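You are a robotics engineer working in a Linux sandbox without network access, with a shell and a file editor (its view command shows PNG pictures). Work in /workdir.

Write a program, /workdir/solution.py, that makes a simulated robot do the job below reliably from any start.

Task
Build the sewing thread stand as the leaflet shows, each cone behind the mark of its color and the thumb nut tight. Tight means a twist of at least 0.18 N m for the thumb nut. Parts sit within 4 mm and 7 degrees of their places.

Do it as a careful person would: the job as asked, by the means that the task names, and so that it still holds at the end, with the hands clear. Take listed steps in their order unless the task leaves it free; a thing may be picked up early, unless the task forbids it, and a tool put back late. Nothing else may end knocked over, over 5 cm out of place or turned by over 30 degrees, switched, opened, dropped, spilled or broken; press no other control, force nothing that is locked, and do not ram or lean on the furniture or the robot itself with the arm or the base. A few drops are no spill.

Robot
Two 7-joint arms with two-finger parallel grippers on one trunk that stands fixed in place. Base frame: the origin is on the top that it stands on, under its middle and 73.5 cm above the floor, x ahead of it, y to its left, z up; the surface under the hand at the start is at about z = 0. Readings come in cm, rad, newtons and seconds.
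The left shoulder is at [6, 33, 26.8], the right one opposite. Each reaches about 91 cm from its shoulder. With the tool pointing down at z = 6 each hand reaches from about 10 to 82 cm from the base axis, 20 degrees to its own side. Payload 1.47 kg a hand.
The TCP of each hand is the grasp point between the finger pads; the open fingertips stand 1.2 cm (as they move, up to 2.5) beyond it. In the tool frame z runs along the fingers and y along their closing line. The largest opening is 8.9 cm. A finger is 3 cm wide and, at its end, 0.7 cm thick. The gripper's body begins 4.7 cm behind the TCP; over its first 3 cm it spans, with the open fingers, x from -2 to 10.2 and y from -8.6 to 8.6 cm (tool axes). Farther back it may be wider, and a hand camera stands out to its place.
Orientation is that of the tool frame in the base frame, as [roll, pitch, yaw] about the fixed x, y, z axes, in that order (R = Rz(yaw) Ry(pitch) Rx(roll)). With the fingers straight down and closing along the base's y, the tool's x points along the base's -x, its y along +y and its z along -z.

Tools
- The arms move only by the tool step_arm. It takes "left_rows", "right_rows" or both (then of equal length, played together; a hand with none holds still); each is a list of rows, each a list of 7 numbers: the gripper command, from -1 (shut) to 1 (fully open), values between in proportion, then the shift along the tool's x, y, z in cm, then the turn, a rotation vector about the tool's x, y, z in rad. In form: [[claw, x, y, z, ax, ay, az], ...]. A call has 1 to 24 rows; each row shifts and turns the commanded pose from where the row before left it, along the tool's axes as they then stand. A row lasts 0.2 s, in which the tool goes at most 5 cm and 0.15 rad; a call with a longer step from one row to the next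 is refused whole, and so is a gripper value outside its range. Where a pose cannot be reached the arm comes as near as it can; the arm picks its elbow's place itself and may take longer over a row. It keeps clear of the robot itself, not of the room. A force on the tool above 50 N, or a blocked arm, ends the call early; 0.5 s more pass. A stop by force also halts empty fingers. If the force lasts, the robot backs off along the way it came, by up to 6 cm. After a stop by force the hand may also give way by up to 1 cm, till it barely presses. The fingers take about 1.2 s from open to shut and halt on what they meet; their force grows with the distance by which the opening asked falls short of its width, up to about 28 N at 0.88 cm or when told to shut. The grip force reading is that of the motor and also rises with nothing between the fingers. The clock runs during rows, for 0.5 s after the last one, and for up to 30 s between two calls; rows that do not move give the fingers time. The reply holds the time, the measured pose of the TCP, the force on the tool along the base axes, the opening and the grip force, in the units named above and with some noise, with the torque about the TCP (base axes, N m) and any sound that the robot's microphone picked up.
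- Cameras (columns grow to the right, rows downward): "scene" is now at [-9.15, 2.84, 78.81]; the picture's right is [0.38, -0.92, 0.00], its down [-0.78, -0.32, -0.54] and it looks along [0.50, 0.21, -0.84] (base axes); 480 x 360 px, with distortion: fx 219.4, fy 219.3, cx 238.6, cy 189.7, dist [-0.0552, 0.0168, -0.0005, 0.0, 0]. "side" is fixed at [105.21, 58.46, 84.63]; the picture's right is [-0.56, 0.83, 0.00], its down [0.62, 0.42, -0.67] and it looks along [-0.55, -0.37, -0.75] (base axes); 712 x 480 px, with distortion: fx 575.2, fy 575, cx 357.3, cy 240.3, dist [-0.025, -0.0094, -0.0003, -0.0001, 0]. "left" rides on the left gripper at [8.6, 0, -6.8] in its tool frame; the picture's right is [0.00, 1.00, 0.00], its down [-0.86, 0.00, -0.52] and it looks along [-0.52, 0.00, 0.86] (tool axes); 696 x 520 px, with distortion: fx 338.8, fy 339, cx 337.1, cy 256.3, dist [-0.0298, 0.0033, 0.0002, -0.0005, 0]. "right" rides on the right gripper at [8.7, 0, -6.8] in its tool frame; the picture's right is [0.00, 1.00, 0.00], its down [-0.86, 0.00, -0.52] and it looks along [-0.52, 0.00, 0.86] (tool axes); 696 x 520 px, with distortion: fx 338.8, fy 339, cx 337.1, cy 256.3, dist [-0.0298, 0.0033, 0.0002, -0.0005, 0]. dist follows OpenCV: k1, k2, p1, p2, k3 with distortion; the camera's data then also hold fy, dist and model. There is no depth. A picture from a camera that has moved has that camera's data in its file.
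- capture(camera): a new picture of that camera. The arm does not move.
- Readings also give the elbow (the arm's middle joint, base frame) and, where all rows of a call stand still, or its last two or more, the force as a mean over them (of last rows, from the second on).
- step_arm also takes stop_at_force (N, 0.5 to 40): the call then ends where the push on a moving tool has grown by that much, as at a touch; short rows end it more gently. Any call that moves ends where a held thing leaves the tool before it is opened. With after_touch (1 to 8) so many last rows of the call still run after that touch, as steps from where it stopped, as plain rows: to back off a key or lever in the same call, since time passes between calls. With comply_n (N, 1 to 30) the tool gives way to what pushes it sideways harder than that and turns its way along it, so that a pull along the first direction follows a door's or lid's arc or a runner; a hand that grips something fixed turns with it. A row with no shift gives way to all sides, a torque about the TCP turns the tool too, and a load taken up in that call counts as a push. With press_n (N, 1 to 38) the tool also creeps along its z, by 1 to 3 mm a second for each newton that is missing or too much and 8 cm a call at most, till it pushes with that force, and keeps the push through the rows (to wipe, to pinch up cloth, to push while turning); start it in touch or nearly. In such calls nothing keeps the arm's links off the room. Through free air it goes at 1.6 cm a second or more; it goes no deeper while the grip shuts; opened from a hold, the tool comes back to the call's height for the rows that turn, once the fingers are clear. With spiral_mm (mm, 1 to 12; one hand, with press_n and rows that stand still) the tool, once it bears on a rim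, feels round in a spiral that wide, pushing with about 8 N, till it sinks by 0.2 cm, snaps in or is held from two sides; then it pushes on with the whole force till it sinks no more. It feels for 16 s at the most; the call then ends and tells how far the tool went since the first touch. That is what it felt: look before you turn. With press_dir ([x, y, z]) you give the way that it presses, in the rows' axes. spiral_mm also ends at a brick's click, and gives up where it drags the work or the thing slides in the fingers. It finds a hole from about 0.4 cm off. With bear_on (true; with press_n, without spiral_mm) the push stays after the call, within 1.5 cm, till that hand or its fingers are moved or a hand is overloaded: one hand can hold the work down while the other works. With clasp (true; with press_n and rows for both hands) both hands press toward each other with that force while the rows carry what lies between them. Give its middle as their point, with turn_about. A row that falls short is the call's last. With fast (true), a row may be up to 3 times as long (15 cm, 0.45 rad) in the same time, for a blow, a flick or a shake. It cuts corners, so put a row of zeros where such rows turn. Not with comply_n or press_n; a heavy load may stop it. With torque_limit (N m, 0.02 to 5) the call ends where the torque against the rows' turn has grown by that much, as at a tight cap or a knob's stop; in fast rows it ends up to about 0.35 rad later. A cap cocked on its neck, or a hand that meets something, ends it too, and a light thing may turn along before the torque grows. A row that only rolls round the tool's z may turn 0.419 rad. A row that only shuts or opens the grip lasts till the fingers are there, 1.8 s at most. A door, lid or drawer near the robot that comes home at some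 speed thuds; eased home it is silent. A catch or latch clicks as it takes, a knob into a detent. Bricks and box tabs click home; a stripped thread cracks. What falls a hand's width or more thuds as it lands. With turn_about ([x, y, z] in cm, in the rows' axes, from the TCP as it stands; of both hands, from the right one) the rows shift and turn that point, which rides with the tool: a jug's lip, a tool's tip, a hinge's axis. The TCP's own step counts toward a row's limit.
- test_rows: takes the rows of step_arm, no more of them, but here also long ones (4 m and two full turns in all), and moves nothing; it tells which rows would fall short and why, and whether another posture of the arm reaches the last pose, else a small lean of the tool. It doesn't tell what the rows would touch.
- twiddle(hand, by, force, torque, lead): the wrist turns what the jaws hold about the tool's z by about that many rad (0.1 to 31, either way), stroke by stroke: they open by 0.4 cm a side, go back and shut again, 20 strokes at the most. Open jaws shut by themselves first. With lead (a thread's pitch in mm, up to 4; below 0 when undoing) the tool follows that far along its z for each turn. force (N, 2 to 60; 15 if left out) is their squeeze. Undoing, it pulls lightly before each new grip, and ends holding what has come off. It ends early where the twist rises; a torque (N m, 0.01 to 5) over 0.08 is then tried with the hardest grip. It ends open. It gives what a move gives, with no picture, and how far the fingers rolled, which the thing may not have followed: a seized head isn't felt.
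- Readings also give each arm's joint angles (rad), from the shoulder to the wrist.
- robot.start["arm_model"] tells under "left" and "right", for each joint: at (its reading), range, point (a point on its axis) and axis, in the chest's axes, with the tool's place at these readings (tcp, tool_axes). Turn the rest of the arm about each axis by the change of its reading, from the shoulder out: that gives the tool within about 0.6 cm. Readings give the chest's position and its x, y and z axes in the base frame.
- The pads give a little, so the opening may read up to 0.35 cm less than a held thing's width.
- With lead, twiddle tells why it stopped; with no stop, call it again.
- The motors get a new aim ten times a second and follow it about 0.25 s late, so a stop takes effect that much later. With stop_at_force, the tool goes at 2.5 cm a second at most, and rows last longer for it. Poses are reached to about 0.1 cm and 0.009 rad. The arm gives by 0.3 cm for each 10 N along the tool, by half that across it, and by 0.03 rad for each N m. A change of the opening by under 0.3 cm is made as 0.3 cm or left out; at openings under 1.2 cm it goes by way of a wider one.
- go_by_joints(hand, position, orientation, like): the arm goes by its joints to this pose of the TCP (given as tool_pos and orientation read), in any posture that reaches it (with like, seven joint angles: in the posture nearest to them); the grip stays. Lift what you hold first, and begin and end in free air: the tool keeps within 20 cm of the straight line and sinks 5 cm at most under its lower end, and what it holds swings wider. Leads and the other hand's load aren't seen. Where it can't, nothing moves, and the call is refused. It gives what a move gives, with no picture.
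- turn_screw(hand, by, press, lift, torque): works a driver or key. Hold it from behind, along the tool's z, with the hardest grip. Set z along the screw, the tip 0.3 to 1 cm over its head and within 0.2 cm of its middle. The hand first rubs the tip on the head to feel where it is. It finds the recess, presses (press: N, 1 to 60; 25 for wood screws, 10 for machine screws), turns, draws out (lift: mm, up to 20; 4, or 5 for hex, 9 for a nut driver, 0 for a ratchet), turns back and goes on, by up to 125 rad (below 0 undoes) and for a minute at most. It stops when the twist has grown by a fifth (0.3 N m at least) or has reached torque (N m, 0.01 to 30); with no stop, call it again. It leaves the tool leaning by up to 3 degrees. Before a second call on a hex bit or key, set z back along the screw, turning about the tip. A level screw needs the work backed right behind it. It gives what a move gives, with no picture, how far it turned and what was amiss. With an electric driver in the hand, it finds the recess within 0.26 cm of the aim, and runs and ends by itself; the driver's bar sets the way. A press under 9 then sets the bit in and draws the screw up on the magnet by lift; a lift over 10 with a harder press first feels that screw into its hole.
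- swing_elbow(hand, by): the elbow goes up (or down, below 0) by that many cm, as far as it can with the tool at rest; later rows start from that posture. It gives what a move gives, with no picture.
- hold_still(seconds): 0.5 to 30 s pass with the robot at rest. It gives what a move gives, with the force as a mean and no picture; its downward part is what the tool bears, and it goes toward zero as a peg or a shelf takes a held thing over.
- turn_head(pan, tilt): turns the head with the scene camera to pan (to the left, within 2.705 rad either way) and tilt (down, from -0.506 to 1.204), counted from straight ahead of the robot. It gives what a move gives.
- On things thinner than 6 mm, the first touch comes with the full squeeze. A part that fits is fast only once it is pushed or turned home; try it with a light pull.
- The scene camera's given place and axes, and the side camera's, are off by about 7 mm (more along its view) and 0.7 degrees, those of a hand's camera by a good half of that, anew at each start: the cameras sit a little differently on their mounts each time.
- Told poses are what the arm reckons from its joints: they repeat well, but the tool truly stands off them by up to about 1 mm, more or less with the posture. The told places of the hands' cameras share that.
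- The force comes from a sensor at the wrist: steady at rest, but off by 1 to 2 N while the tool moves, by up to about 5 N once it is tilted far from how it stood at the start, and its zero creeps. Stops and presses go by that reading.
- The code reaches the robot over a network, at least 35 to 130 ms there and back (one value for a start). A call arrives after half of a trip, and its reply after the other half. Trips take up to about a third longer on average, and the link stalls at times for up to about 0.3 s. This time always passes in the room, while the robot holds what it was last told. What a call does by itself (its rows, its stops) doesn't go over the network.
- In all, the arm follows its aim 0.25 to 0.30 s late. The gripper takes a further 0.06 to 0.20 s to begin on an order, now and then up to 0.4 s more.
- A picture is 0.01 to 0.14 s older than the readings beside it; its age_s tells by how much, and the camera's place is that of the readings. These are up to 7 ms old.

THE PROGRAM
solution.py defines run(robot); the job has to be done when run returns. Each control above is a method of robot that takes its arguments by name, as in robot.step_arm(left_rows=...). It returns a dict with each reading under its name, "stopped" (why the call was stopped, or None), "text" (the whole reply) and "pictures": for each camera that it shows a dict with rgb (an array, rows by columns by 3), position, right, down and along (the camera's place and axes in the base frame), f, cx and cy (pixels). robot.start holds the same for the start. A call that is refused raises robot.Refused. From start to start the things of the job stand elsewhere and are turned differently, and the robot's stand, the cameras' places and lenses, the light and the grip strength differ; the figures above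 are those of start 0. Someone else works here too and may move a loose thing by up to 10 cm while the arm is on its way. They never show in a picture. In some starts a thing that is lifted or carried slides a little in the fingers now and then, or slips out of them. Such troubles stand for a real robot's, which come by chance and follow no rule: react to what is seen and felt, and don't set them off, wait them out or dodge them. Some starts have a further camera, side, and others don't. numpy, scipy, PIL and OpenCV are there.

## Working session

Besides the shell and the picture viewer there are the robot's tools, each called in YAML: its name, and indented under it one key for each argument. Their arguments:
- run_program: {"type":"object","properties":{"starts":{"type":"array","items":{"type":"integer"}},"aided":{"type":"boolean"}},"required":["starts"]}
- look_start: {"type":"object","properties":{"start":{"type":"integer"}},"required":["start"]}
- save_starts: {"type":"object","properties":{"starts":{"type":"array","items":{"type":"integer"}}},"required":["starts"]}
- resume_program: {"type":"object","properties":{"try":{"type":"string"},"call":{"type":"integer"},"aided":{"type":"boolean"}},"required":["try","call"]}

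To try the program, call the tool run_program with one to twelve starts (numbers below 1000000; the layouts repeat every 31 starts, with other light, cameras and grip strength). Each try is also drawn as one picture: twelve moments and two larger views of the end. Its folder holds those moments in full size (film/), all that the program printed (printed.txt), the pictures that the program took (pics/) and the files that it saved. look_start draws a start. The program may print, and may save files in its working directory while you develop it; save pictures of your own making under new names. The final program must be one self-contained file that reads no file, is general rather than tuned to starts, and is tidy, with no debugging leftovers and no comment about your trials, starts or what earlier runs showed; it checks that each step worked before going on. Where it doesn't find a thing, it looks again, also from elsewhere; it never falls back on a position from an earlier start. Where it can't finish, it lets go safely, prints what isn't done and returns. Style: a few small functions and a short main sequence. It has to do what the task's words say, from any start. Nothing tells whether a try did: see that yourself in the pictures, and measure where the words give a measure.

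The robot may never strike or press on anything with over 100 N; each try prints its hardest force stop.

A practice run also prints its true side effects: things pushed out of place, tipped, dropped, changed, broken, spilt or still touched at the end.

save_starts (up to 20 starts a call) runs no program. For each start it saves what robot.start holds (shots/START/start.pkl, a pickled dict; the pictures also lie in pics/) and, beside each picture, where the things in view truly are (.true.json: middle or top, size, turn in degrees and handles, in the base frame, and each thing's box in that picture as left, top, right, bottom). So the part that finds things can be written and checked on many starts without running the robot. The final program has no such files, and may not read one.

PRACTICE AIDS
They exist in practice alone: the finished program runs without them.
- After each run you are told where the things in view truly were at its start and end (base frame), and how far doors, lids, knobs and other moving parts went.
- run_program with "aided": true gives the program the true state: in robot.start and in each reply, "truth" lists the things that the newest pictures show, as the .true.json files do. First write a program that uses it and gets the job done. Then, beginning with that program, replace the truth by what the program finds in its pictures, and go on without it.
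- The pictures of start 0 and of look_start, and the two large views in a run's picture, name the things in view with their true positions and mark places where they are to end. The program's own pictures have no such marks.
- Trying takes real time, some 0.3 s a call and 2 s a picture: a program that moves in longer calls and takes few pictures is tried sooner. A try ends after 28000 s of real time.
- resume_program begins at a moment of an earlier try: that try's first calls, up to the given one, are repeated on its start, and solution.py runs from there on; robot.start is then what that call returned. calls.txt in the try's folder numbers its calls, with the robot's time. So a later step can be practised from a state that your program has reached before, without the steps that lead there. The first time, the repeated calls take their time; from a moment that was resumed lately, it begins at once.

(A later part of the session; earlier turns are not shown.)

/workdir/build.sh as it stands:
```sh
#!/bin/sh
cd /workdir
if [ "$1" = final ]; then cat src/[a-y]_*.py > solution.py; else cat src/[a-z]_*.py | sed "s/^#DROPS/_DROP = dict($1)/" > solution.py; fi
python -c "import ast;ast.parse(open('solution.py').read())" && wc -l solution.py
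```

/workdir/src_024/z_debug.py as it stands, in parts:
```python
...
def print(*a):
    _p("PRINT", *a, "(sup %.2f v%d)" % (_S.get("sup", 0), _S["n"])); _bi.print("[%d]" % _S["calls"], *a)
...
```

```bash
cd /workdir && grep -n "^class \|^def \|^# ---" solution.py | sed -n 1,140p | awk -F: '{printf "%s:%s | ", $1, substr($2,1,46)}'; echo; sed -n '/^class View/,/^def locate/p' solution.py | head -130; sed -n '/^def locate/,/^def support/p' solution.py
```

```text
23:class Setback(Exception) | 27:class NoWay(Setback) | 31:class Lost(Setback) | 39:# -------------------------------------------- | 41:def frame(step) | 51:def step_of(pose) | 55:def shift(x=0.0, y=0.0, z=0.0) | 59:def turn(x=0.0, y=0.0, z=0.0) | 64:def apply(pose, points) | 68:def apart(a, b, lever) | 73:def tilt_between(a, b) | 78:def upright(pose, like) | 83:def hand_turn(heading, lean) | 88:# -------------------------------------------- | 91:class Solid | 153:def spread(count) | 157:def box(length, width, z0, z1, drawn="", x=0.0 | 162:def rod(r0, r1, z0, z1, drawn="", x=0.0, y=0.0 | 167:def hole(radius, z, x=0.0, y=0.0) | 171:class Shape | 204:# -------------------------------------------- | 249:class Grip(NamedTuple) | 260:class Kind(NamedTuple) | 268:def flipped(shape) | 272:def by_its_faces(low, high, tips, along=0) | 277:def tilted(*angles) | 319:def hand_shape(gap) | 332:def fingertip(gap) | 338:class Thing | 345:# -------------------------------------------- | 351:class View | 460:def misses(view, shape, poses, which, targets, | 466:def snap_all(shape, pose, views, others, reach | 476:def support(shape, pose, views, others=()) | 483:def is_in_sight(shape, pose, views, others) | 488:def locate(shape, views, guess, slack, others= | 517:def thin(which, most=70) | 521:# --------------------------------------------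 | 523:def standing(heights=(0, BOARD_TOP), yaws=(0,) | 527:def resting(shape, tilt) | 533:def tumbled(shape, yaw_step, tilts, rolls=(np. | 540:class Search(NamedTuple) | 575:def middle(thing) | 579:def coincide(a, b) | 585:def is_taken(points, things) | 592:def grid(search, right_end=-40) | 597:def leeway_of(search, fallen) | 603:def sweep(search, views, spots, rests, spacing | 627:def standing_poses(search, views, known) | 634:def busy_spots(search, views) | 643:def fit_to(views, name, guess, known, fallen=F | 659:def pick(fits, count, least) | 668:def find(name, count, views, known) | 674:def fit_fallen(name, views, news, guesses, kno | 681:def calibrate(views, poses) | 702:def name_colours(samples) | 711:def colours_at(views, pose, points, others=()) | 715:# -------------------------------------------- | 720:class Arm | 847:def pose_from(position, axes) | 854:def line(start, end, spacing, angle=0.08) | 861:# -------------------------------------------- | 867:def crowding(points, margins, obstacles) | 880:def swept(poses, skin) | 884:def hand_crowding(poses, gap, obstacles) | 890:def strain(arm, pose, obstacles) | 901:def grasp_pose(grip, lean) | 909:def backed_off(pose) | 913:def hovering(pose, depth, side) | 920:def best_of(arm, options, gap, obstacles) | 934:class Goal(NamedTuple) | 941:class Plan(NamedTuple) | 949:def closes_freely(tool, width, obstacles) | 954:def plan_take(arm, thing, grasp, width, openin | 964:def plan_put(arm, thing, grip, grasp, goal, ob | 976:def plan_carry(arm, thing, goal, obstacles) | 995:def carried_skin(arm) | 1001:def way_is_clear(arm, start, end, margins, obs | 1009:def raised(arm, pose, joints, height, margins, | 1021:def detours(arm, first, second) | 1032:def plan_route(arm, goal, obstacles) | 1047:def travel(arm, stops) | 1055:# --------------------------------------------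 | 1066:class Bench | 1105:def park(arm) | 1115:def views_from(bench, poses, most=None) | 1129:def views_round(bench, point, distance, most) | 1135:def views_of_foot(bench, distance, most) | 1139:def overview(bench, scatter=0, rightward=0) | 1147:def first_sight_of_foot(views) | 1156:def calibrate_on_foot(bench, views, guess) | 1171:def follow_foot(bench, views) | 1181:def find_furniture(bench, views) | 1190:def find_parts(bench, views) | 1196:def colour_cones(bench, views) | 1205:def hunt(bench, name, views) | 1226:def hunt_missing(bench, views) | 1232:def get_ready(bench) | 1257:# -------------------------------------------- | 1262:def go_to(bench, pose) | 1267:def sight(bench, views, thing, slack) | 1278:def levelled(pose) | 1284:def reach_for(bench, thing, grasp, opening) | 1299:def take(bench, thing, plan) | 1320:def between_pads(seen, planned) | 1325:def lift_clear(bench) | 1336:def check_grip(bench, view) | 1356:def centre_on(arm, pose) | 1367:def height_over(arm, pose) | 1371:def lower_to(arm, pose, pace, force) | 1377:def let_go(arm) | 1385:def hover_by(bench, goal) | 1396:def set_down(bench, goal) | 1404:def put_back(bench) | 1412:def free_spots(bench, thing, away_from) | 1423:def aside(bench, thing, away_from, most_tilt,  | 1435:def set_aside(bench, thing, away_from, slants= | 1446:def put_away(bench) | 1454:# -------------------------------------------- | 1463:class Step | 1486:def leaflet_steps(marks) | 1496:def place_of(bench, step, above=0.0) | 1503:def is_seated(bench, step, pose) | 1512:def is_gone(bench, step, views) | 1523:def check_fitted(bench, views) | 1533:def check_loose(bench, views) | 1543:def check_place(bench, step, views) | 1554:def survey(bench) | 1571:def next_step(bench) | 1575:def goal_of(bench, step) | 1580:def take_part(bench, step) | 1593:def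 stacks_near(bench, part) | 1602:def make_room(bench, part, goal) | 1621:def sight_place(bench, step, view) | 1634:def seat(bench, step, heading) | 1656:def put_in(bench, step) | 1676:def fit(bench, step) | 1687:def tighten(bench, step) | 1708:def inspect(bench) | 1715:def build(bench) | 
class View:
    """A picture from a hand camera, with its edges and the hand as it stood."""

    def __init__(self, picture, tool, mount, gap):
        self.lens = np.array([[picture["f"], 0, picture["cx"]],
                              [0, picture["fy"], picture["cy"]], [0, 0, 1]])
        rgb = cv2.undistort(picture["rgb"].astype(np.float32), self.lens, np.array(picture["dist"]))
        self.rgb = cv2.GaussianBlur(rgb, (0, 0), 0.7)
        self.tool, self.mount = tool, mount
        self.hand = Thing("hand", hand_shape(round(gap, 1)), tool)
        self.find_edges()

    def find_edges(self):
        dx, dy = (cv2.Sobel(self.rgb, cv2.CV_32F, *order) / 8 for order in ((1, 0), (0, 1)))
        self.contrast = np.hypot(dx, dy).max(-1)
        self.faint = max(1.5, 2.5 * np.median(self.contrast))
        self.across = np.arctan2(2 * (dx * dy).sum(-1), (dx * dx - dy * dy).sum(-1))
        self.use_edges(cv2.Canny((16 * dx).astype(np.int16), (16 * dy).astype(np.int16),
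                                 16 * self.faint, 32 * self.faint, L2gradient=True) > 0)

    def use_edges(self, edge):
        """For each direction, the distance from an edge that runs that way, in tenths of a pixel."""
        blanks = (~edge | (np.cos(self.across - 2 * np.pi * k / DIRECTIONS) < 0.75) for k in range(DIRECTIONS))
        self.edge, self.edge_distance = edge, np.array([
            cv2.convertScaleAbs(cv2.distanceTransform(blank.astype(np.uint8), cv2.DIST_L2, 3), alpha=10)
            for blank in blanks])
        self.edge_distance[:, [0, -1]] = self.edge_distance[:, :, [0, -1]] = 255

    def covered_by(self, things):
        """Which pixels the things cover."""
        mask = np.zeros(self.edge.shape, np.uint8)
        for thing in things:
            for solid in thing.shape.solids:
                rims = np.vstack([solid.outline(height, 0.3)[0] for height in (0, 1)])
                if apply(inv(self.camera) @ thing.pose, rims)[:, 2].min() > 2:
                    cv2.fillConvexPoly(mask, cv2.convexHull(self.project(thing.pose, rims).astype(np.int32)), 1)
        return cv2.dilate(mask, np.ones((7, 7))) > 0

    def unexplained(self, parts, bare_views):
        """This view without the edges of known parts and those that the bare bench has, too."""
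        edge = self.edge & ~self.covered_by([self.hand, *parts])
        for bare in sorted(bare_views, key=lambda view: norm(view.camera - self.camera))[:1]:
            old, new = ((view.lens @ (inv(view.camera) @ shift(z=BOARD_TOP))[:3, [0, 1, 3]]) for view in (bare, self))
            before = cv2.warpPerspective(bare.contrast, new @ inv(old), edge.shape[::-1])
            edge &= self.contrast > 1.5 * cv2.dilate(before, np.ones((5, 5)))
        view = copy(self)
        view.use_edges(edge)
        return view

    @property
    def camera(self):
        return self.tool @ self.mount

    def eye(self, pose):
        """Where the camera is in the frame of `pose`."""
        return ((self.camera[:3, 3] - pose[..., :3, 3])[..., None, :] @ pose[..., :3, :3])[..., 0, :]

    def project(self, pose, points):
        seen = apply(inv(self.camera) @ pose, points) @ self.lens.T
        return seen[..., :2] / seen[..., 2:].clip(0.1)

    def trace(self, shape, pose, which):
        """Pixels of a shape's edge points, and the unit normals there."""
        points, ways = shape.edges(self.eye(pose), which)
        pixels = self.project(pose, points)
        along = self.project(pose, points + 0.01 * ways) - pixels + 1e-12
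        return pixels, along[..., ::-1] * [1, -1] / norm(along, axis=-1, keepdims=True)

    def shows(self, pose, points, others):
        """Which points lie in the picture and behind neither the hand nor other things."""
        pixels = self.project(pose, points)
        free = ((pixels > 6) & (pixels < np.array(self.rgb.shape[1::-1]) - 6)).all(-1)
        for other in [self.hand, *others]:
            free &= ~other.shape.hides(apply(inv(other.pose) @ pose, points), self.eye(other.pose), 0.06)
        return free

    def visible_edges(self, shape, pose, others=()):
        points, _ = shape.edges(self.eye(pose))
        free = self.shows(pose, points, others) & ~shape.hides(points, self.eye(pose), -0.03)
        return np.flatnonzero(free & (apply(pose, points)[:, 2] > -0.3))

    def closeness(self, shape, poses, which, tolerance):
        """For each pose and edge point: 1 on a matching edge, 0 beyond `tolerance` pixels."""
        pixels, normals = self.trace(shape, poses, which)
        way = np.rint(np.arctan2(normals[..., 1], normals[..., 0]) * DIRECTIONS / np.pi)
        column, row = np.moveaxis(np.rint(pixels).clip(0, np.array(self.rgb.shape[1::-1]) - 1), -1, 0)
        distance = self.edge_distance[way.astype(int) % DIRECTIONS, row.astype(int), column.astype(int)]
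        return (1 - distance / (10 * tolerance)).clip(0)

    def sample(self, pixels):
        where = np.moveaxis(pixels, -1, 0)[::-1]
        return np.stack([map_coordinates(self.rgb[..., k], where, order=1, mode="nearest")
                         for k in range(3)], -1)

    def snap(self, shape, pose, which, reach):
        """The edge that each edge point meets within `reach` pixels: place, normal, found or not."""
        pixels, normals = self.trace(shape, pose, which)
        steps = np.arange(-reach - 1.5, reach + 1.6, 0.25)
        line = self.sample(pixels[:, None] + steps[:, None] * normals[:, None])
        slope, steps = norm(line[:, 4:] - line[:, :-4], axis=-1) / np.sqrt(3), steps[2:-2]
        peak = (slope[:, 4:-4] >= slope[:, 2:-6]) & (slope[:, 4:-4] >= slope[:, 6:-2])
        merit = peak * np.sqrt(slope[:, 4:-4]) * np.exp(-0.7 * (steps[4:-4] / reach) ** 2)
        best = merit.argmax(1) + 4
        top = slope[np.arange(len(best)), best]
        weight = (slope - 0.7 * top[:, None]).clip(1e-9) * (np.abs(steps - steps[best, None]) < 1.1)
        offset = weight @ steps / weight.sum(1)
        return pixels + offset[:, None] * normals, normals, peak.any(1) & (top > self.faint)


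def misses(view, shape, poses, which, targets, normals):
    """By how many pixels the edge points miss the edges that they were snapped to."""
    points, _ = shape.edges(view.eye(poses), which)
    return ((view.project(poses, points) - targets) * normals).sum(-1)


def snap_all(shape, pose, views, others, reach):
    """For each view: its edge points that meet an edge, with those edges."""
    matches = []
    for view in views:
        which = view.visible_edges(shape, pose, others)
        targets, normals, found = view.snap(shape, pose, which, reach)
        matches.append((which[found], targets[found], normals[found]))
    return matches


def support(shape, pose, views, others=()):
    """The share of a shape's visible outline that the pictures show."""
    hits = [view.closeness(shape, pose, view.visible_edges(shape, pose, others), 1.5) > 0
            for view in views]
    return sum(map(np.sum, hits)) / max(sum(map(len, hits)), 0.2 * len(views) * len(shape.rows))
def locate(shape, views, guess, slack, others=(), pivot=None):
    """The pose near `guess` that fits the pictures best.

    `slack` is how far it is likely off, as a step in the frame `pivot`, or in its own.
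    """
    pivot = guess if pivot is None else pivot
    slack = np.array(slack, float)

    def pose_at(steps):
        return pivot @ frame(steps * slack) @ inv(pivot) @ guess

    step = np.zeros(6)
    for scale, tolerance in ((1.0, 7), (0.5, 4.5), (0.25, 3), (0.12, 2.5)):
        steps = step + np.r_[np.zeros((1, 6)), scale * RANDOM.normal(size=(400, 6))]
        poses = pose_at(steps)
        near = np.hstack([view.closeness(shape, poses, thin(view.visible_edges(shape, poses[0], others)),
                                         tolerance) for view in views])
        step = steps[np.argmax(near.sum(1) / (near.shape[1] + 1) - 0.004 * (steps ** 2).sum(1))]
    for reach in (3.0, 2.0, 1.5, 1.5):
        matches = snap_all(shape, pose_at(step), views, others, reach)
        for _ in range(3):
            poses = pose_at(step + 0.01 * np.r_[np.zeros((1, 6)), np.eye(6)])
            off = np.hstack([misses(view, shape, poses, *match) for view, match in zip(views, matches)])
            slopes = (off[1:] - off[0]) / 0.01
            weighted = slopes * 0.5 / (1 + (3 * off[0] / reach) ** 2)
            step = step - np.linalg.solve(weighted @ slopes.T + np.eye(6), weighted @ off[0] + step)
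    return pose_at(step)


def thin(which, most=70):
    return which[(spread(most) * len(which)).astype(int)] if len(which) > most else which


# ---------------------------------------------------------- finding things

def standing(heights=(0, BOARD_TOP), yaws=(0,)):
    return [shift(z=z) @ turn(z=yaw) for z in heights for yaw in yaws]


def resting(shape, tilt):
    """A tilted shape that rests on the level of its frame, its middle over the origin."""
    pose = tilt @ shift(z=-shape.height / 2)
    return shift(z=-apply(pose, shape.skin)[:, 2].min()) @ pose


def tumbled(shape, yaw_step, tilts, rolls=(np.eye(4),)):
    """How a shape may come to lie on the table, the board or the foot."""
    lies = [resting(shape, turn(y=tilt) @ roll) for tilt in tilts for roll in rolls]
    levels = standing((0, BOARD_TOP, BOARD_TOP + PLATE_TOP), range(0, 360, yaw_step))
    return [level @ lie for level in levels for lie in lies]


class Search(NamedTuple):
    """How a kind of thing is looked for."""
    shape: Shape
    rests: list          # how it may stand
    pitch: float         # of the grid of places
    slack: tuple         # how far a place on that grid may be off
    least: float         # support that a match needs
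    fallen: list = ()    # how it may lie
< truncated lines 192-1062 >
...lip(None, 8) + 0.3 * norm(points - middle(away_from), axis=1).clip(None, 14) \
        - 0.05 * norm(points - middle(thing), axis=1)
    return [spots[k] for k in np.argsort(-merit)[:7:3]]


def aside(bench, thing, away_from, most_tilt, slants=STRAIGHT):
    """The goal of setting a thing down on a free spot, tilted by `most_tilt` degrees at the most."""
    spots = free_spots(bench, thing, away_from)

    def places(grip):
        tilts = [tilt @ inv(grip.base) for tilt in grip.tilts]
        rests = [resting(thing.shape, tilt) for tilt in tilts if tilt_between(tilt, np.eye(4)) <= most_tilt]
        return [spot @ shift(z=0.4) @ yaw @ rest for spot in spots for yaw in ROUND[::2] for rest in rests]

    return Goal(places, 0.0, slants)


def set_aside(bench, thing, away_from, slants=STRAIGHT):
    """Move a thing to a free spot, standing if that can be; tells whether there was a way."""
    for goal in (aside(bench, thing, away_from, tilt, slants) for tilt in (STANDING, LYING, ANY_WAY)):
        plan = plan_carry(bench.arm, thing, goal, bench.things)
        if plan:
            take(bench, thing, plan)
            set_down(bench, goal)
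            return True
    return False


def put_away(bench):
    """Get the held part out of the hand: onto a free spot, or else back where it came from."""
    for tilt in (STANDING, LYING, ANY_WAY):
        with suppress(NoWay):
            return set_down(bench, aside(bench, bench.arm.held, bench.arm.held, tilt))
    return put_back(bench)


# -------------------------------------------------------------------- steps

THREAD_PITCH, TIGHT = 1.25, 0.25
PATIENCE = 10    # setbacks at one step
HOPS = [np.zeros(6)] * 2 + [np.array([r * np.sin(a), r * np.cos(a), 0, 0, 0, 0.025 * np.sin(3 * a)])
                            for r, n in ((0.13, 5), (0.24, 5), (0.18, 7)) for a in np.arange(n) * 2.5 + 5 * r]


@dataclass(eq=False)
class Step:
    """A part of the stand and its place on the foot, or on the part of an earlier step."""
    name: str
    place: np.ndarray
    onto: "Step" = None
    colour: str = ""

    def __str__(self):
        return f"{self.colour} {self.name}".strip()

    @property
    def level(self):
        """The height of the place over the foot's underside."""
        return self.place[2, 3] + (self.onto.level if self.onto else 0)

    @property
    def root(self):
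        return self.onto.root if self.onto else self

    def takes(self, part):
        return (part.name, part.colour) == (self.name, self.colour)


def leaflet_steps(marks):
    """The parts in the leaflet's order; of three alike, the middle one first."""
    mast = Step("mast", shift(0, SOCKET_Y, PLATE_TOP))
    spindles = {marks[k]: Step("spindle", shift(BOSSES[k], 0, PLATE_TOP)) for k in (1, 0, 2)}
    holders = [Step("holder", shift(z=1.4), spindle) for spindle in spindles.values()]
    cones = [Step("cone", shift(z=1.9), spindle, colour) for colour, spindle in spindles.items()]
    guide = Step("guide", shift(z=SADDLE_FLOOR), mast)
    return [mast, *spindles.values(), *holders, *cones, guide, Step("nut", shift(z=1.5), guide)]


def place_of(bench, step, above=0.0):
    """The part's pose at its place, or on its way there; mast and spindles stand loose and may lean."""
    foot = bench.foot.pose
    pose = upright(bench.fitted.get(step.onto, bench.foot).pose @ step.place @ shift(z=above), foot)
    return pose @ shift(z=step.level + above - (inv(foot) @ pose)[2, 3])


def is_seated(bench, step, pose):
    centre = shift(z=SEARCHES[step.name].shape.height / 2)
    offsets = [step_of(inv(place_of(bench, step) @ centre) @ pose @ heading @ centre)
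               for heading in KINDS[step.name].turns]
    offset = min(offsets, key=lambda offset: norm(offset[3:]))
    lowest = -1.05 if step.name == "nut" else -0.35
    return norm(offset[:2]) < 0.4 and lowest < offset[2] < 0.33 and norm(offset[3:5]) < 0.12 and abs(offset[5]) < 0.14


def is_gone(bench, step, views):
    """Whether the views show that a fitted part is no longer in its place."""
    thing = bench.fitted[step]
    others = bench.around(thing)
    if not is_in_sight(thing.shape, thing.pose, views, others):
        return False
    pose = locate(thing.shape, views, thing.pose, (0.1, 0.1, 0.1, 0.02, 0.02, 0), others)
    return support(thing.shape, pose, views, others) < 0.5 * SEARCHES[thing.name].least \
        or not is_seated(bench, step, pose)


def check_fitted(bench, views):
    """Follow the foot, and count as loose again what has left its place on it."""
    if not follow_foot(bench, views):
        for foot in find("foot", 1, views, [bench.leaflet]):
            bench.move_foot(foot.pose)
    for step in reversed(list(bench.fitted)):
        if is_gone(bench, step, views):
            bench.loose.append(bench.fitted.pop(step))


def check_loose(bench, views):
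    """Keep the loose parts that are still about where they were."""
    for part in [part for part in bench.loose if part is not bench.arm.held]:
        seen, quality = fit_to(views, part.name, part.pose, bench.around(part))
        if quality < SEARCHES[part.name].least:
            bench.forget(part)
        elif quality > support(part.shape, part.pose, views, bench.around(part)) + 0.05:
            part.pose = seen.pose


def check_place(bench, step, views):
    """A part that lies on or in the place of a step, confirmed from close by; as a list."""
    def found_in(some_views):
        guesses = [place_of(bench, step, above) for above in (0, 0.7, KINDS[step.name].depth)]
        fits = [fit_to(some_views, step.name, guess, bench.things) for guess in guesses]
        return pick(fits, 1, SEARCHES[step.name].least)

    hints = found_in(views)
    return hints and found_in(views_round(bench, middle(hints[0]), 25, 3))


def survey(bench):
    """Look the bench over again; where a part is missing, from other places too."""
    if not bench.arm.held:
        bench.arm.grip(FULL_GAP)
    views = overview(bench)
    find_furniture(bench, views)
    check_fitted(bench, views)
    check_loose(bench, views)
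    for step in bench.steps:
        if step not in bench.fitted and step.onto in (None, *bench.fitted) and bench.missing(step.name):
            bench.loose += check_place(bench, step, views)
    hunt_missing(bench, views)
    for scatter, rightward in ((8, 0), (4, 24)):
        if bench.missing_names():
            hunt_missing(bench, overview(bench, scatter, rightward))


def next_step(bench):
    return next((step for step in bench.steps if step not in bench.fitted), None)


def goal_of(bench, step):
    turns = [heading for heading in KINDS[step.name].turns if heading[2, 2] > 0]
    return Goal(lambda grip: [place_of(bench, step) @ heading for heading in turns], KINDS[step.name].depth)


def take_part(bench, step):
    """Take the nearest part for a step. Where it cannot be put in directly, make room and look again."""
    place, goal = place_of(bench, step), goal_of(bench, step)
    parts = sorted(filter(step.takes, bench.loose), key=lambda part: norm(middle(part) - place[:3, 3]))
    for part in parts:
        plan = plan_carry(bench.arm, part, goal, bench.things)
        if plan:
            return take(bench, part, plan)
        if make_room(bench, part, goal):
            raise Setback(f"the {step} could not be taken as it lay, so room was made")
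    raise Lost(f"the {step} cannot be reached" if parts else f"no {step} was found")


def stacks_near(bench, part):
    """The loose parts and the stacks of fitted ones round a part, the nearest first."""
    stacks = [[other] for other in bench.loose if other is not part]
    stacks += [[bench.fitted[step] for step in bench.steps if step.root is root and step in bench.fitted]
               for root in bench.fitted if root is root.root]
    gaps = [norm((middle(stack[0]) - middle(part))[:2]) for stack in stacks]
    return [stacks[k] for k in np.argsort(gaps) if gaps[k] < 15]


def make_room(bench, part, goal):
    """Set aside a part that cannot be put in as it lies, or what is in the way; tells whether it did."""
    def is_free_without(stack, target):
        return bool(plan_carry(bench.arm, part, target, [thing for thing in bench.things if thing not in stack]))

    for stack in stacks_near(bench, part):
        if stack[0] in bench.loose and is_free_without(stack, goal) and set_aside(bench, stack[0], part):
            return True
    for slants in (STRAIGHT, SLANTED):
        anywhere = aside(bench, part, part, ANY_WAY, slants)
        for _ in range(len(bench.steps) if is_free_without(bench.parts, anywhere) else 0):
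            if set_aside(bench, part, part, slants):
                return True
            stacks = sorted(stacks_near(bench, part), key=lambda stack: not is_free_without(stack, anywhere))
            if not any(set_aside(bench, stack[-1], part) for stack in stacks):
                break
    return False


def sight_place(bench, step, view):
    """Correct the pose of what the part of a step goes on."""
    post = bench.fitted.get(step.onto)
    foot_seen = step.name not in ("guide", "nut") and follow_foot(bench, [view])
    if post:
        wobble = (0.1, 0.1, 0.05, 0.01, 0.01, 0.03) if post.name == "guide" else (0.04, 0.04, 0.01, 0.025, 0.025, 0.05)
        sight(bench, [view], post, wobble)
        if not is_seated(bench, step.onto, post.pose):
            raise Lost(f"the {step.onto} has left its place", post)
    elif not foot_seen:
        raise Lost("the foot is not where it was")


def seat(bench, step, heading):
    """Thread the held part in and lower it home; where it lands on a rim, look again and hop aside."""
    arm, kind = bench.arm, KINDS[step.name]
    centre_on(arm, place_of(bench, step, kind.depth + 1.0) @ heading)
    for hop in HOPS:
        entry = place_of(bench, step, kind.depth) @ heading @ frame(hop)
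        place = place_of(bench, step) @ heading @ frame(hop / 2)
        if height_over(arm, entry) > -0.24:
            centre_on(arm, shift(z=0.35) @ entry)
            lower_to(arm, shift(z=-0.4) @ entry, 0.12, 4)
        else:
            centre_on(arm, shift(z=height_over(arm, place)) @ place)
        if height_over(arm, entry) < -0.24 and lower_to(arm, place, 0.25, 6) < kind.play:
            return
        arm.slide(shift(z=0.45) @ arm.pose)
        view = arm.look()
        check_grip(bench, view)
        with suppress(Lost):    # from here the part may hide its place
            sight_place(bench, step, view)
    raise Setback(f"the {step} did not go in")


def put_in(bench, step):
    """Fit a part to the stand and see that it sits in its place."""
    arm = bench.arm
    if arm.held and not step.takes(arm.held):
        put_away(bench)
    if not arm.held:
        take_part(bench, step)
    part = arm.held
    heading = inv(place_of(bench, step)) @ hover_by(bench, goal_of(bench, step))
    view = arm.look()
    check_grip(bench, view)
    sight_place(bench, step, view)
    seat(bench, step, heading)
    let_go(arm)
    sight(bench, [arm.look()], part, (0.1, 0.1, 0.1, 0.04, 0.04, 0.03))
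    if not is_seated(bench, step, part.pose):
        raise Lost(f"the {step} does not sit in its place", part)
    return part


def fit(bench, step):
    """Do one step; a part that slipped out over its place may be home already."""
    home = [part for part in filter(step.takes, bench.loose)
            if part is not bench.arm.held and is_seated(bench, step, part.pose)]
    part = home[0] if home else put_in(bench, step)
    if part.pose[2, 2] < 0:
        part.pose = part.pose @ flipped(part.shape)
    bench.loose.remove(part)
    bench.fitted[step] = part


def tighten(bench, step):
    """Turn the thumb nut down till it is tight on the guide arm."""
    arm, nut, grip = bench.arm, bench.fitted[step], KINDS["nut"].grips[0]
    nut.pose, grasp = upright(nut.pose, bench.foot.pose), grasp_pose(grip, 0)
    heading, _ = plan_take(arm, nut, grasp, grip.width, grip.width + 2.0, bench.around(nut))
    if heading is None:
        raise Setback("the thumb nut cannot be reached from above")
    reach_for(bench, nut, heading @ grasp, grip.width + 2.0)
    arm.slide(upright(nut.pose, bench.foot.pose) @ heading @ grasp, pace=0.3, force=8)
    for _ in range(4):
        arm.order("twiddle", hand=arm.side, by=31, lead=THREAD_PITCH, torque=TIGHT)
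        if "rose to the torque" in arm.state["text"]:
            break
    else:
        raise Setback("the thumb nut does not get tight")
    let_go(arm)
    sight(bench, views_round(bench, middle(nut), 22, 2), nut, (0.1, 0.1, 0.6, 0.02, 0.02, 0))
    if (inv(place_of(bench, step.onto)) @ nut.pose)[2, 3] > GUIDE.height + 0.35:
        raise Setback("the thumb nut is not down on the guide arm")


def inspect(bench):
    """Look the finished stand over."""
    views = views_of_foot(bench, 36, 3)
    if not follow_foot(bench, views) or any(is_gone(bench, step, views) for step in bench.fitted):
        raise Lost("a part has left its place")


def build(bench):
    """Do what is still to do, in the leaflet's order."""
    if not bench.steps:
        bench.steps = leaflet_steps(get_ready(bench))
    while next_step(bench):
        fit(bench, next_step(bench))
    tighten(bench, bench.steps[-1])
    inspect(bench)


def recover(bench, setback):
    """After a setback: get the hand clear, set a part down for a new grip, and look everything over."""
    arm = bench.arm
    arm.snags.append(arm.approach)
    if isinstance(setback, Lost):
        bench.forget(setback.thing)
    if isinstance(setback, NoWay) and arm.pose[2, 3] < 25:
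        arm.slide(shift(z=6.0) @ arm.pose, pace=0.5, force=8)
    if arm.held:
        lift_clear(bench)
        if not isinstance(setback, Lost):
            put_away(bench)
    elif np.isinf(hand_crowding([arm.pose], FULL_GAP, bench.around(None))):
        let_go(arm)
    if bench.steps:
        survey(bench)


def give_up(bench):
    """Put down what the hand holds, get it clear and say what is not done."""
    arm = bench.arm
    for move in (lambda: arm.held and put_away(bench),
                 lambda: arm.held and lower_to(arm, shift(*arm.held.pose[:2, 3]), 0.5, 4),
                 lambda: let_go(arm)):
        try:
            move()
        except Setback as setback:
            print(f"While letting go: {setback}.")
    missing = [f"the {step} is not fitted" for step in bench.steps if step not in bench.fitted]
    print("Not done:", "; ".join(missing + ["the stand is not known to be tight and whole."]))


def run(robot):
    bench, setback, setbacks = Bench(robot), None, Counter()
    while max(setbacks.values(), default=0) < PATIENCE:
        try:
            if setback:
                recover(bench, setback)
            build(bench)
            print("The thread stand is built and its thumb nut is tight.")
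            return
        except Setback as error:
            setback = error.with_traceback(None)
            setbacks[next_step(bench)] += 1
            print(f"Setback: {error}.")
    give_up(bench)
```

```bash
cd /workdir && ./build.sh && cat dev/lg.sh dev/sub.py
```

```text
1886 solution.py
#!/bin/sh
# lg.sh run from to
awk -v a=${2:-0} -v b=${3:-99999} '{n=substr($1,2)+0; if(n>=a&&n<=b) print}' runs/$1/log.txt | grep -v "force on the tool changed" | sed 's/np.float64//g; s/  */ /g' | cut -c1-${4:-170}
def sub(f,a,b):
    f='/workdir/src/'+f+'.py' if '/' not in f else f
    s=open(f).read(); assert s.count(a)==1,(f,a,s.count(a))
    open(f,'w').write(s.replace(a,b))
```

run_program:
  starts: [146]
  aided: true

```text
start 146: the program ran to its end; ended at 1038 s after 481 calls; force stops 0; side effects: none; picture: runs/027_start146/film.png
truly, at the start (base frame, cm): thread stand foot middle [50.0, 10.6, 2.7], turned -180.0 degrees; mast middle [67.0, 8.5, 8.7], turned -180.0 degrees; spindle middle [34.0, 19.0, 4.9], turned -180.0 degrees; cone holder middle [65.2, 33.4, 1.6], turned 159.0 degrees; red mini cone middle [19.9, 7.1, 4.5], turned 45.0 degrees; spindle middle [29.5, 19.0, 4.9], turned -180.0 degrees; cone holder middle [46.9, 25.2, 2.5], turned 160.0 degrees; yellow mini cone middle [74.0, 8.5, 4.5], turned -180.0 degrees; spindle middle [25.0, 19.0, 4.9], turned -180.0 degrees; cone holder middle [34.0, 33.0, 1.6], turned 65.0 degrees; blue mini cone middle [32.2, 8.5, 4.5], turned -180.0 degrees; guide arm middle [74.5, 23.5, 2.5], turned -180.0 degrees; thumb nut middle [16.1, 21.4, 1.7], turned -32.0 degrees; thread stand leaflet middle [47.7, -9.8, 13.3], turned 177.0 degrees; thread stand parts board middle [50.0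, 16.0, 1.6], turned -180.0 degrees
truly, at the end (base frame, cm): thread stand foot middle [50.0, 10.6, 2.7], turned -180.0 degrees; mast middle [50.0, 6.7, 10.1], turned 179.0 degrees; spindle middle [50.0, 12.7, 6.3], turned -165.0 degrees; cone holder middle [58.6, 12.7, 5.3], turned 129.0 degrees; red mini cone middle [58.6, 12.7, 7.8], turned 105.0 degrees; spindle middle [41.5, 12.7, 6.3], turned -149.0 degrees; cone holder middle [50.0, 12.7, 5.3], turned 131.0 degrees; yellow mini cone middle [50.0, 12.7, 7.8], turned 105.0 degrees; spindle middle [58.5, 12.7, 6.3], turned -136.0 degrees; cone holder middle [41.6, 12.7, 5.3], turned -146.0 degrees; blue mini cone middle [41.6, 12.7, 7.8], turned 15.0 degrees; guide arm middle [50.1, 6.7, 16.2], turned -3.0 degrees; thumb nut middle [50.0, 6.7, 17.4], turned 30.0 degrees; thread stand leaflet middle [47.7, -9.8, 13.3], turned 177.0 degrees; thread stand parts board middle [50.0, 16.0, 1.6], turned -180.0 degrees
[83] Setback: the mast does not sit in its place.
[481] The thread stand is built and its thumb nut is tight.
```

```bash
cd /workdir && ./build.sh final && md5sum solution.py dev/final_024.py && grep -n -E "nut|guide|calib|mast|PRINT" runs/027_start146/log.txt | sed 's/np.float64//g; s/  */ /g' | cut -c1-190 | head -50; sh dev/lg.sh 027_start146 425 470 150 | tail -22
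```

```text
1772 solution.py
bd4e05eefcf036b29a68188f8780a4bb  solution.py
bd4e05eefcf036b29a68188f8780a4bb  dev/final_024.py
2:[30 39s] calib [8.294, 0.024, -6.865, -0.419, -0.426, 1.53] err(mm) [-0.6 0.8 -0.1] tilt 0.0/0 [0.94 0.9 0. 0.93 0.94 0.92 0.88 0.95 0.95]
6:[30 39s] find guide 1 [([74.4, 23.6, 2.1], 2, (0.96))]
7:[30 39s] find mast 1 [([66.9, 8.6, 0.9], 0, (0.7))]
9:[30 39s] find nut 1 [([16.0, 21.5, 0.9], 1, (0.95))]
11:[59 112s] calib [8.385, 0.014, -6.841, -0.421, -0.428, 1.53] err(mm) [-0.6 0.7 -0.2] tilt 0.1/0 [0.94 0.89 0. 0.93 0.94 0.91 0.87 0.93 0.94 0.88 0.88 0.8 0.91 0.92 0.97]
12:[59 112s] TAKE left mast [66.92 8.54 0.9 ] grip 0 open 4.9 hand 0 tilt 0 lean 0 head -0
13:[64 127s] sight v16 mast sup 0.85 moved [0.14 0.73 0.01 0.3 0.18 0.08] err(mm) [-0.2 0.8 -1. ] tilt 0.4/0
14:[67 133s] sight v17 mast sup 0.78 moved [-0. -0.35 -0.25 -0.02 -0.06 -0.02] err(mm) [-0.3 0.5 -1.3] tilt 0.4/0
16:[70 141s] PUT mast [49.94 6.74 2.27] tilt 0 hand 0
24:[83 161s] sight v19 mast sup 0.80 moved [ 0.11 -0.24 -0.48 0.02 1.01 0.03] err(mm) [1.3 0.4 2.1] tilt 0.7/0
25:[83 161s] PRINT Setback: the mast does not sit in its place. (sup 0.80 v19)
29:[111 197s] loose v20 c[32, 9, 5] c[20, 7, 5] c[74, 9, 4] g[74, 24, 3] h[65, 33, 2] h[34, 33, 2] h[47, 25, 3] n[16, 21, 2] s[25, 19, 5] s[29, 19, 5] s[34, 19, 5] missing ['mast']
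30:[120 233s] place mast [([50.0, 6.7, 10.0], 'err(mm) [-0.1 0.2 -1.2] tilt 0.3/0')]
155:[354 680s] TAKE left guide [74.45 23.58 2.12] grip 0 open 4.2 hand 10 tilt 2 lean 10 head -0
156:[360 688s] sight v68 guide sup 0.98 moved [-0. -0.07 -0.14 -0.02 0.01 -0.11] err(mm) [-0.5 0.6 0. ] tilt 1.8/0
157:[363 694s] sight v69 guide sup 0.98 moved [ 0.66 -0.47 -0.23 0.01 0.23 0.07] err(mm) [ 0.2 0.3 -0.2] tilt 0.1/0
159:[368 707s] PUT guide [50.02 6.66 15.72] tilt 0 hand 10
161:[370 708s] sight v70 mast sup 0.83 moved [-0.01 0.01 0.01 -0.07 -0.21 -1.14] err(mm) [-0.2 -0. -1.6] tilt 0.3/0
167:[382 728s] sight v71 guide sup 1.00 moved [ 0.02 -0.01 0.02 -0.02 -0.41 -0.04] err(mm) [-0.9 0.2 0.3] tilt 0.5/0
168:[382 728s] TAKE left nut [16.05 21.51 0.98] grip 0 open 4.8 hand 30 tilt 1 lean 30 head -179
169:[387 743s] sight v72 nut sup 0.88 moved [ 0.18 -0.86 0.42 -0. 0.05 0. ] err(mm) [-0.3 0.1 1.2] tilt 1.4/0
170:[390 749s] sight v73 nut sup 0.82 moved [-0.55 0.32 0.49 0.04 -0.13 0. ] err(mm) [-0.9 0.4 1.7] tilt 1.4/0
172:[395 762s] PUT nut [50.02 6.63 17.22] tilt 0 hand 30
174:[397 763s] sight v74 guide sup 0.98 moved [-0.49 -0.06 -0.24 0.09 0.3 0.04] err(mm) [-0.4 0.3 0.1] tilt 0.3/0
180:[403 773s] sight v75 guide sup 0.70 moved [ 1.17 -0.52 0.29 -0.04 -0.6 0.02] err(mm) [-1.5 0.8 -2.6] tilt 0.8/0
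185:[408 779s] sight v76 guide sup 0.67 moved [ 0.34 -0.5 0.14 -0.03 -0.22 0.02] err(mm) [-1.8 1.3 -3.5] tilt 1.0/0
190:[413 785s] sight v77 guide sup 0.72 moved [-0.37 0.2 0.26 -0.03 -0.14 0.96] err(mm) [-1.4 0.1 -4.2] tilt 1.1/0
195:[419 791s] sight v78 guide sup 0.68 moved [ 0.43 -1.14 0.15 0. -0.19 0.02] err(mm) [-0.9 0.3 -4.1] tilt 1.3/0
200:[426 799s] sight v79 guide sup 0.67 moved [-0.65 -1.05 0.08 0.05 -0.15 -1.8 ] err(mm) [-2.2 1.3 -4. ] tilt 1.5/1
205:[432 806s] sight v80 guide sup 0.71 moved [ 0.27 0.4 0.05 -0.03 -0.03 -0.85] err(mm) [-0.5 0.9 -3. ] tilt 1.5/1
210:[438 813s] sight v81 guide sup 0.69 moved [-0.1 -1.93 -0.04 0.09 0.23 0.97] err(mm) [-1.3 0.9 -3. ] tilt 1.3/2
215:[444 821s] sight v82 guide sup 0.74 moved [ 0.01 2.12 0.03 -0.08 -0.08 0.03] err(mm) [-1.4 0.7 -4. ] tilt 1.4/1
221:[453 836s] sight v83 nut sup 0.69 moved [ 2.02 1.24 0.21 -1.3 2.31 0. ] err(mm) [-0.5 0.7 2. ] tilt 2.7/0
222:[457 840s] sight v84 nut sup 0.90 moved [ 1.68 0.45 -0.2 -0.27 0.23 -0. ] err(mm) [-0.6 -0.7 1.8] tilt 0.5/0
223:[460 847s] sight v85 nut sup 0.72 moved [ 0.27 -0.31 -0.67 0.01 -0.31 -0. ] err(mm) [-1. -0.8 1.1] tilt 0.3/0
227:[472 1026s] sight v86 nut sup 0.91 moved [-0.94 0.46 -8.84 0.44 -0.18 -0. ] err(mm) [-0.3 -0. -0.7] tilt 0.2/0
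229:[481 1038s] PRINT The thread stand is built and its thumb nut is tight. (sup 0.86 v90)
[426 799s] sight v79 guide sup 0.67 moved [-0.65 -1.05 0.08 0.05 -0.15 -1.8 ] err(mm) [-2.2 1.3 -4. ] tilt 1.5/1
[428 801s] centre [0.36 0.19 0.02] 2
[429 804s] lower 0.17 F [0.4, 0.7, 0.7] gap 2.81
[432 806s] grip v80 sup 0.91 moved [-0.03 0.02 -0.03 -0. -0.02 -0. ] err(mm) [-0.7 -0.4 1. ] tilt 0.2/1
[432 806s] sight v80 guide sup 0.71 moved [ 0.27 0.4 0.05 -0.03 -0.03 -0.85] err(mm) [-0.5 0.9 -3. ] tilt 1.5/1
[434 809s] centre [0.2 0.23 0.1 ] 2
[435 811s] lower 0.18 F [0.4, 0.9, 0.6] gap 2.81
[438 813s] grip v81 sup 0.91 moved [ 0.05 -0. -0. -0. -0. -0. ] err(mm) [ 0.1 -0.1 0.8] tilt 0.2/2
[438 813s] sight v81 guide sup 0.69 moved [-0.1 -1.93 -0.04 0.09 0.23 0.97] err(mm) [-1.3 0.9 -3. ] tilt 1.3/2
[440 816s] centre [-0.02 -0.03 -0.95] 2
[441 819s] lower 0.16 F [-0.1, 1.2, 0.8] gap 2.81
[444 821s] grip v82 sup 0.88 moved [ 0.03 0.02 0.01 0.01 0. -0. ] err(mm) [-0.7 -0.8 1.5] tilt 0.5/1
[444 821s] sight v82 guide sup 0.74 moved [ 0.01 2.12 0.03 -0.08 -0.08 0.03] err(mm) [-1.4 0.7 -4. ] tilt 1.4/1
[447 825s] centre [-0.36 -0.45 0.24] 3
[448 827s] lower 0.16 F [0.6, 1.0, 0.8] gap 2.81
[449 828s] lower 0.26 F [0.4, 0.6, 0.7] gap 2.81
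[453 836s] sight v83 nut sup 0.69 moved [ 2.02 1.24 0.21 -1.3 2.31 0. ] err(mm) [-0.5 0.7 2. ] tilt 2.7/0
[457 840s] sight v84 nut sup 0.90 moved [ 1.68 0.45 -0.2 -0.27 0.23 -0. ] err(mm) [-0.6 -0.7 1.8] tilt 0.5/0
[460 847s] sight v85 nut sup 0.72 moved [ 0.27 -0.31 -0.67 0.01 -0.31 -0. ] err(mm) [-1. -0.8 1.1] tilt 0.3/0
[462 848s] twiddle F [0.3, 0.5, -0.3] gap 4.21 fingers rolled: 17.104|strokes: 6
[463 912s] twiddle F [0.2, 0.2, 0.0] gap 4.21 fingers rolled: 15.708|strokes: 6
[464 975s] twiddle F [0.3, 0.7, 0.1] gap 4.23 fingers rolled: 5.027|strokes: 4|stopped: the twist at the wrist rose to the torque asked for
```

```bash
cd /workdir && sed -n '/^class Arm/,/^def pose_from/p' solution.py; sed -n '/^SEARCHES/,/^def middle/p' solution.py | grep -n -A1 '"nut"'; sed -n '/^def fit_to/,/^def pick/p' solution.py
```

```text
class Arm:
    """One arm: its readings, its kinematics and its moves."""

    def __init__(self, robot, side):
        self.robot, self.side, self.state = robot, side, robot.start
        model = robot.start["arm_model"][side]
        chest = pose_from(robot.start["chest position"], robot.start["chest axes"])
        self.points = apply(chest, np.array(model["point"]))
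        self.axes = model["axis"] / norm(model["axis"], axis=1, keepdims=True) @ chest[:3, :3].T
        self.model_joints, self.model_tool = np.array(model["at"]), chest @ pose_from(model["tcp"], model["tool_axes"])
        self.limits = np.array(model["range"]) + [0.06, -0.06]
        camera = robot.start["pictures"][side]
        self.mount = inv(self.pose) @ pose_from(camera["position"], [camera[k] for k in ("right", "down", "along")])
        self.opening, self.held, self.in_hand = FULL_GAP, None, None
        self.approach, self.snags = self.pose, []    # where it last came in from, and where that went wrong

    @property
    def pose(self):
        axes = Rotation.from_euler("xyz", self.state[self.side + "_orientation"]).as_matrix()
        return pose_from(self.state[self.side + "_tool_pos"], axes.T)

    @property
    def gap(self):
        return self.state[self.side + "_finger_gap"]

    @property
    def joints(self):
        return np.array(self.state[self.side + "_joint angles"])

    def forward(self, joints):
        """The tool's pose, and a point and the axis of each joint."""
        turns = Rotation.from_rotvec(self.axes * (joints - self.model_joints)[:, None]).as_matrix()
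        moved, offset, points, axes = np.eye(3), np.zeros(3), [], []
        for point, axis, rotation in zip(self.points, self.axes, turns):
            points.append(moved @ point + offset)
            axes.append(moved @ axis)
            offset, moved = offset + moved @ (point - rotation @ point), moved @ rotation
        return pose_from(offset, moved.T) @ self.model_tool, np.array(points), np.array(axes)

    def elbow_up(self, pose):
        """A rough posture for a pose."""
        wrist = pose[:3, 3] - 18 * pose[:3, 2] - self.points[0]
        reach = np.clip(norm(wrist[:2]), 20, 70)
        joints = np.array([np.arctan2(wrist[1], wrist[0]) * self.axes[0, 2],
                           (reach - 45) / 28, 0, 3.4 - reach / 32, 0, 1.2, 0])
        tool, _, axes = self.forward(joints)
        joints[6] = np.arctan2(*(pose[:3, 0] @ tool[:3, [1, 0]])) * np.sign(axes[6] @ tool[:3, 2])
        return joints

    def solve(self, pose, near=None):
        """Joint angles for a pose, near the given ones or else with the elbow up; None if there are none."""
        joints, ease = self.elbow_up(pose) if near is None else near, np.array([1, 1, 0.15, 1, 1, 1, 1])
        for _ in range(25):
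            tool, points, axes = self.forward(joints)
            error = np.r_[(pose - tool)[:3, 3] / 30, step_of(pose @ inv(tool))[3:]]
            if np.abs(error).max() < 5e-4:
                return joints
            slopes = np.r_[np.cross(axes, tool[:3, 3] - points).T / 30, axes.T] * ease
            change = ease * (slopes.T @ np.linalg.solve(slopes @ slopes.T + 1e-4 * np.eye(6), error))
            joints = np.clip(joints + change / max(1, 2 * np.abs(change).max()), *self.limits.T)
        return None

    def links(self, joints):
        """Points along the arm from the elbow to the hand."""
        tool, points, _ = self.forward(joints)
        knots = [points[3], points[4], *apply(tool, np.array([[0, 0, -25], [0, 0, -17]]))]
        return np.vstack([np.linspace(a, b, n) for a, b, n in zip(knots, knots[1:], (10, 3, 3))])

    def order(self, control, **arguments):
        """Call a control and take in its readings; tells why the call was stopped, if it was."""
        try:
            self.state = getattr(self.robot, control)(**arguments)
        except self.robot.Refused as refusal:
            raise NoWay(f"the {self.side} arm refused a move: {refusal}") from None
        if self.held:
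            self.held.pose = self.pose @ self.in_hand
            if self.gap < 0.2 or "left the tool" in str(self.state["stopped"]):
                thing, self.held = self.held, None
                raise Lost(f"the {thing.name} slipped out", thing)
        return self.state["stopped"]

    def hold(self, thing, in_hand):
        self.held, self.in_hand = thing, in_hand
        thing.pose = self.pose @ in_hand

    def swing(self, pose, joints):
        """Go by the joints, through free air."""
        angles = Rotation.from_matrix(pose[:3, :3]).as_euler("xyz")
        if self.order("go_by_joints", hand=self.side, position=pose[:3, 3].tolist(),
                      orientation=angles.tolist(), like=joints.tolist()):
            raise Setback(f"the {self.side} arm was stopped on its way")

    def follow(self, poses, force=None):
        """Go through the poses, one to a row; tells why it stopped early, if it did."""
        rows = [[self.claw(), *step_of(inv(a) @ b).tolist()] for a, b in zip([self.pose, *poses], poses)]
        guard = {"stop_at_force": force} if force else {}
        for first in range(0, len(rows), 24):
            if self.order("step_arm", **{self.side + "_rows": rows[first:first + 24]}, **guard):
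                return self.state["stopped"]
        return None

    def slide(self, pose, pace=2.0, force=None):
        """Go in a straight line, `pace` cm a row."""
        return self.follow(line(self.pose, pose, pace)[1:], force)

    def carry(self, start, end):
        """Take the tool gently along the way that it has when the joints go from `start` to `end`."""
        way = [self.forward(joints)[0] for joints in np.linspace(start, end, 11)]
        count = max(len(line(a, b, 0.25, 0.01)) for a, b in zip(way, way[1:])) + 1
        if self.follow([self.forward(joints)[0] for joints in np.linspace(start, end, count + 1)[1:]]):
            raise Setback(f"the {self.side} arm was stopped on its way")
        sag = self.forward(end)[1][3, 2] - self.forward(self.joints)[1][3, 2]
        if sag > 5:
            self.order("swing_elbow", hand=self.side, by=float(sag))

    def claw(self):
        return float(2 * self.opening / FULL_GAP - 1)

    def grip(self, opening):
        self.opening = min(opening, FULL_GAP)
        self.order("step_arm", **{self.side + "_rows": [[self.claw(), 0, 0, 0, 0, 0, 0]]})

    def look(self):
        self.order("hold_still", seconds=0.5)
        return View(self.robot.capture(camera=self.side)["pictures"][self.side], self.pose, self.mount, self.gap)


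def pose_from(position, axes):
16:    "nut": Search(NUT, standing(), 0.5, (0.3, 0.3, 0.3, 0.06, 0.06, 0), 0.62,
17-                  tumbled(NUT, 24, (0, 30, 60, 90, 120, 150, 180)), (0.22, 0.22, 0)),
def fit_to(views, name, guess, known, fallen=False):
    """The thing near a guess that the views show best, and their support; 0 if it cannot be there."""
    search = SEARCHES[name]
    slack, pivot = leeway_of(search, fallen)
    poses = [locate(search.shape, views, guess @ turn(z=twin), slack, known, guess @ pivot) for twin in search.twins]
    seen, pose = max(((support(search.shape, pose, views, known), pose) for pose in poses), key=lambda fit: fit[0])
    thing = Thing(name, search.shape, pose)
    skin = apply(thing.pose, thing.shape.skin)
    sunk = -min([0] + [other.shape.solids[0].distance(apply(inv(other.pose), skin)).min()
                       for other in known if name in KINDS and other.name not in KINDS])
    afloat = name in KINDS and all(other.shape.distance(apply(inv(other.pose), skin)).min() > 0.7 for other in known)
    doubled = any(coincide(thing, other) for other in known if other.name == name)
    thing.pose = shift(z=sunk) @ thing.pose
    return thing, 0 if sunk > 0.45 or afloat or doubled else seen


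def pick(fits, count, least):
```

```bash
cd /workdir && sh dev/lg.sh 027_start146 66 84 150; python - <<'E'
import glob,re,numpy as np
rows=[]
for f in sorted(glob.glob('runs/0[12]*_start*/log.txt')):
    L=open(f).read().split('\n')
    for i,l in enumerate(L):
        if 'PUT nut' in l and re.search(r'1[67]\.\d+\s*\]',l):
            lows=[];ez=None;hand=re.search(r'hand (\d+)',l)
            for m in L[i+1:]:
                if 'grip v' in m and ez is None:
                    e=re.search(r'err\(mm\) \[(.*?)\]',m); ez=e and float(e.group(1).split()[2])
                if ' lower ' in m: lows.append(float(re.search(r'lower (\S+)',m).group(1)))
                if 'sight' in m and ' nut ' in m or 'PRINT' in m: break
            rows.append((f.split('/')[1],hand and int(hand.group(1)),ez,lows))
print(len(rows))
fin=[r[3][-1] for r in rows if r[3] and len(r[3])%1==0]
print('final',np.percentile(fin,[0,5,25,50,75,95,100]).round(2))
for h in (0,10,20,30,45):
    v=[r[3][-1] for r in rows if r[3] and r[1] is not None and abs(r[1]-h)<5]
    if v: print(h,len(v),np.mean(v).round(2),np.std(v).round(2),min(v),max(v))
for r in rows:
    if len(r[3])>2: print(r)
E
```

```text
[67 133s] sight v17 mast sup 0.78 moved [-0. -0.35 -0.25 -0.02 -0.06 -0.02] err(mm) [-0.3 0.5 -1.3] tilt 0.4/0
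[69 137s] taken gap 2.87
[70 141s] PUT mast [49.94 6.74 2.27] tilt 0 hand 0
[72 142s] grip v18 sup 0.72 moved [ 0.1 0.24 -0.05 0.07 -0.06 -0.01] err(mm) [-0.6 0.5 -0.7] tilt 0.3/0
[72 142s] foot v18 True sup 0.90 moved [ 0.32 0.07 -0.08 -0. -0.02 -0.1 ] err(mm) [-0.3 0.7 -0.3] tilt 0.1/0
[75 147s] centre [ 0.42 0.22 -0.45] 3
[77 149s] centre [-0.08 0.47 0.57] 2
[78 152s] lower -0.35 F [0.2, 0.0, -0.6] gap 2.87
[79 154s] lower 0.39 F [0.3, 0.5, 0.5] gap 2.87
[83 161s] sight v19 mast sup 0.80 moved [ 0.11 -0.24 -0.48 0.02 1.01 0.03] err(mm) [1.3 0.4 2.1] tilt 0.7/0
[83 161s] PRINT Setback: the mast does not sit in its place. (sup 0.80 v19)
47
final [-0.16  0.01  0.07  0.11  0.13  0.17  0.26]
0 2 0.16 0.0 0.16 0.16
10 8 0.12 0.03 0.07 0.17
20 26 0.1 0.04 0.02 0.17
30 2 0.26 0.01 0.25 0.26
('013_start4', None, -1.9, [0.22, 0.21, 0.22, 0.21, 0.2, 0.22, 0.22, 0.21, 0.22, 0.24, -0.22, -0.16])
('019_start101', 21, 1.3, [0.44, 0.47, 0.43, 0.45, -0.01, 0.1])
('027_start146', 30, 1.1, [0.17, 0.17, 0.17, 0.17, 0.18, 0.17, 0.18, 0.16, 0.16, 0.26])
```

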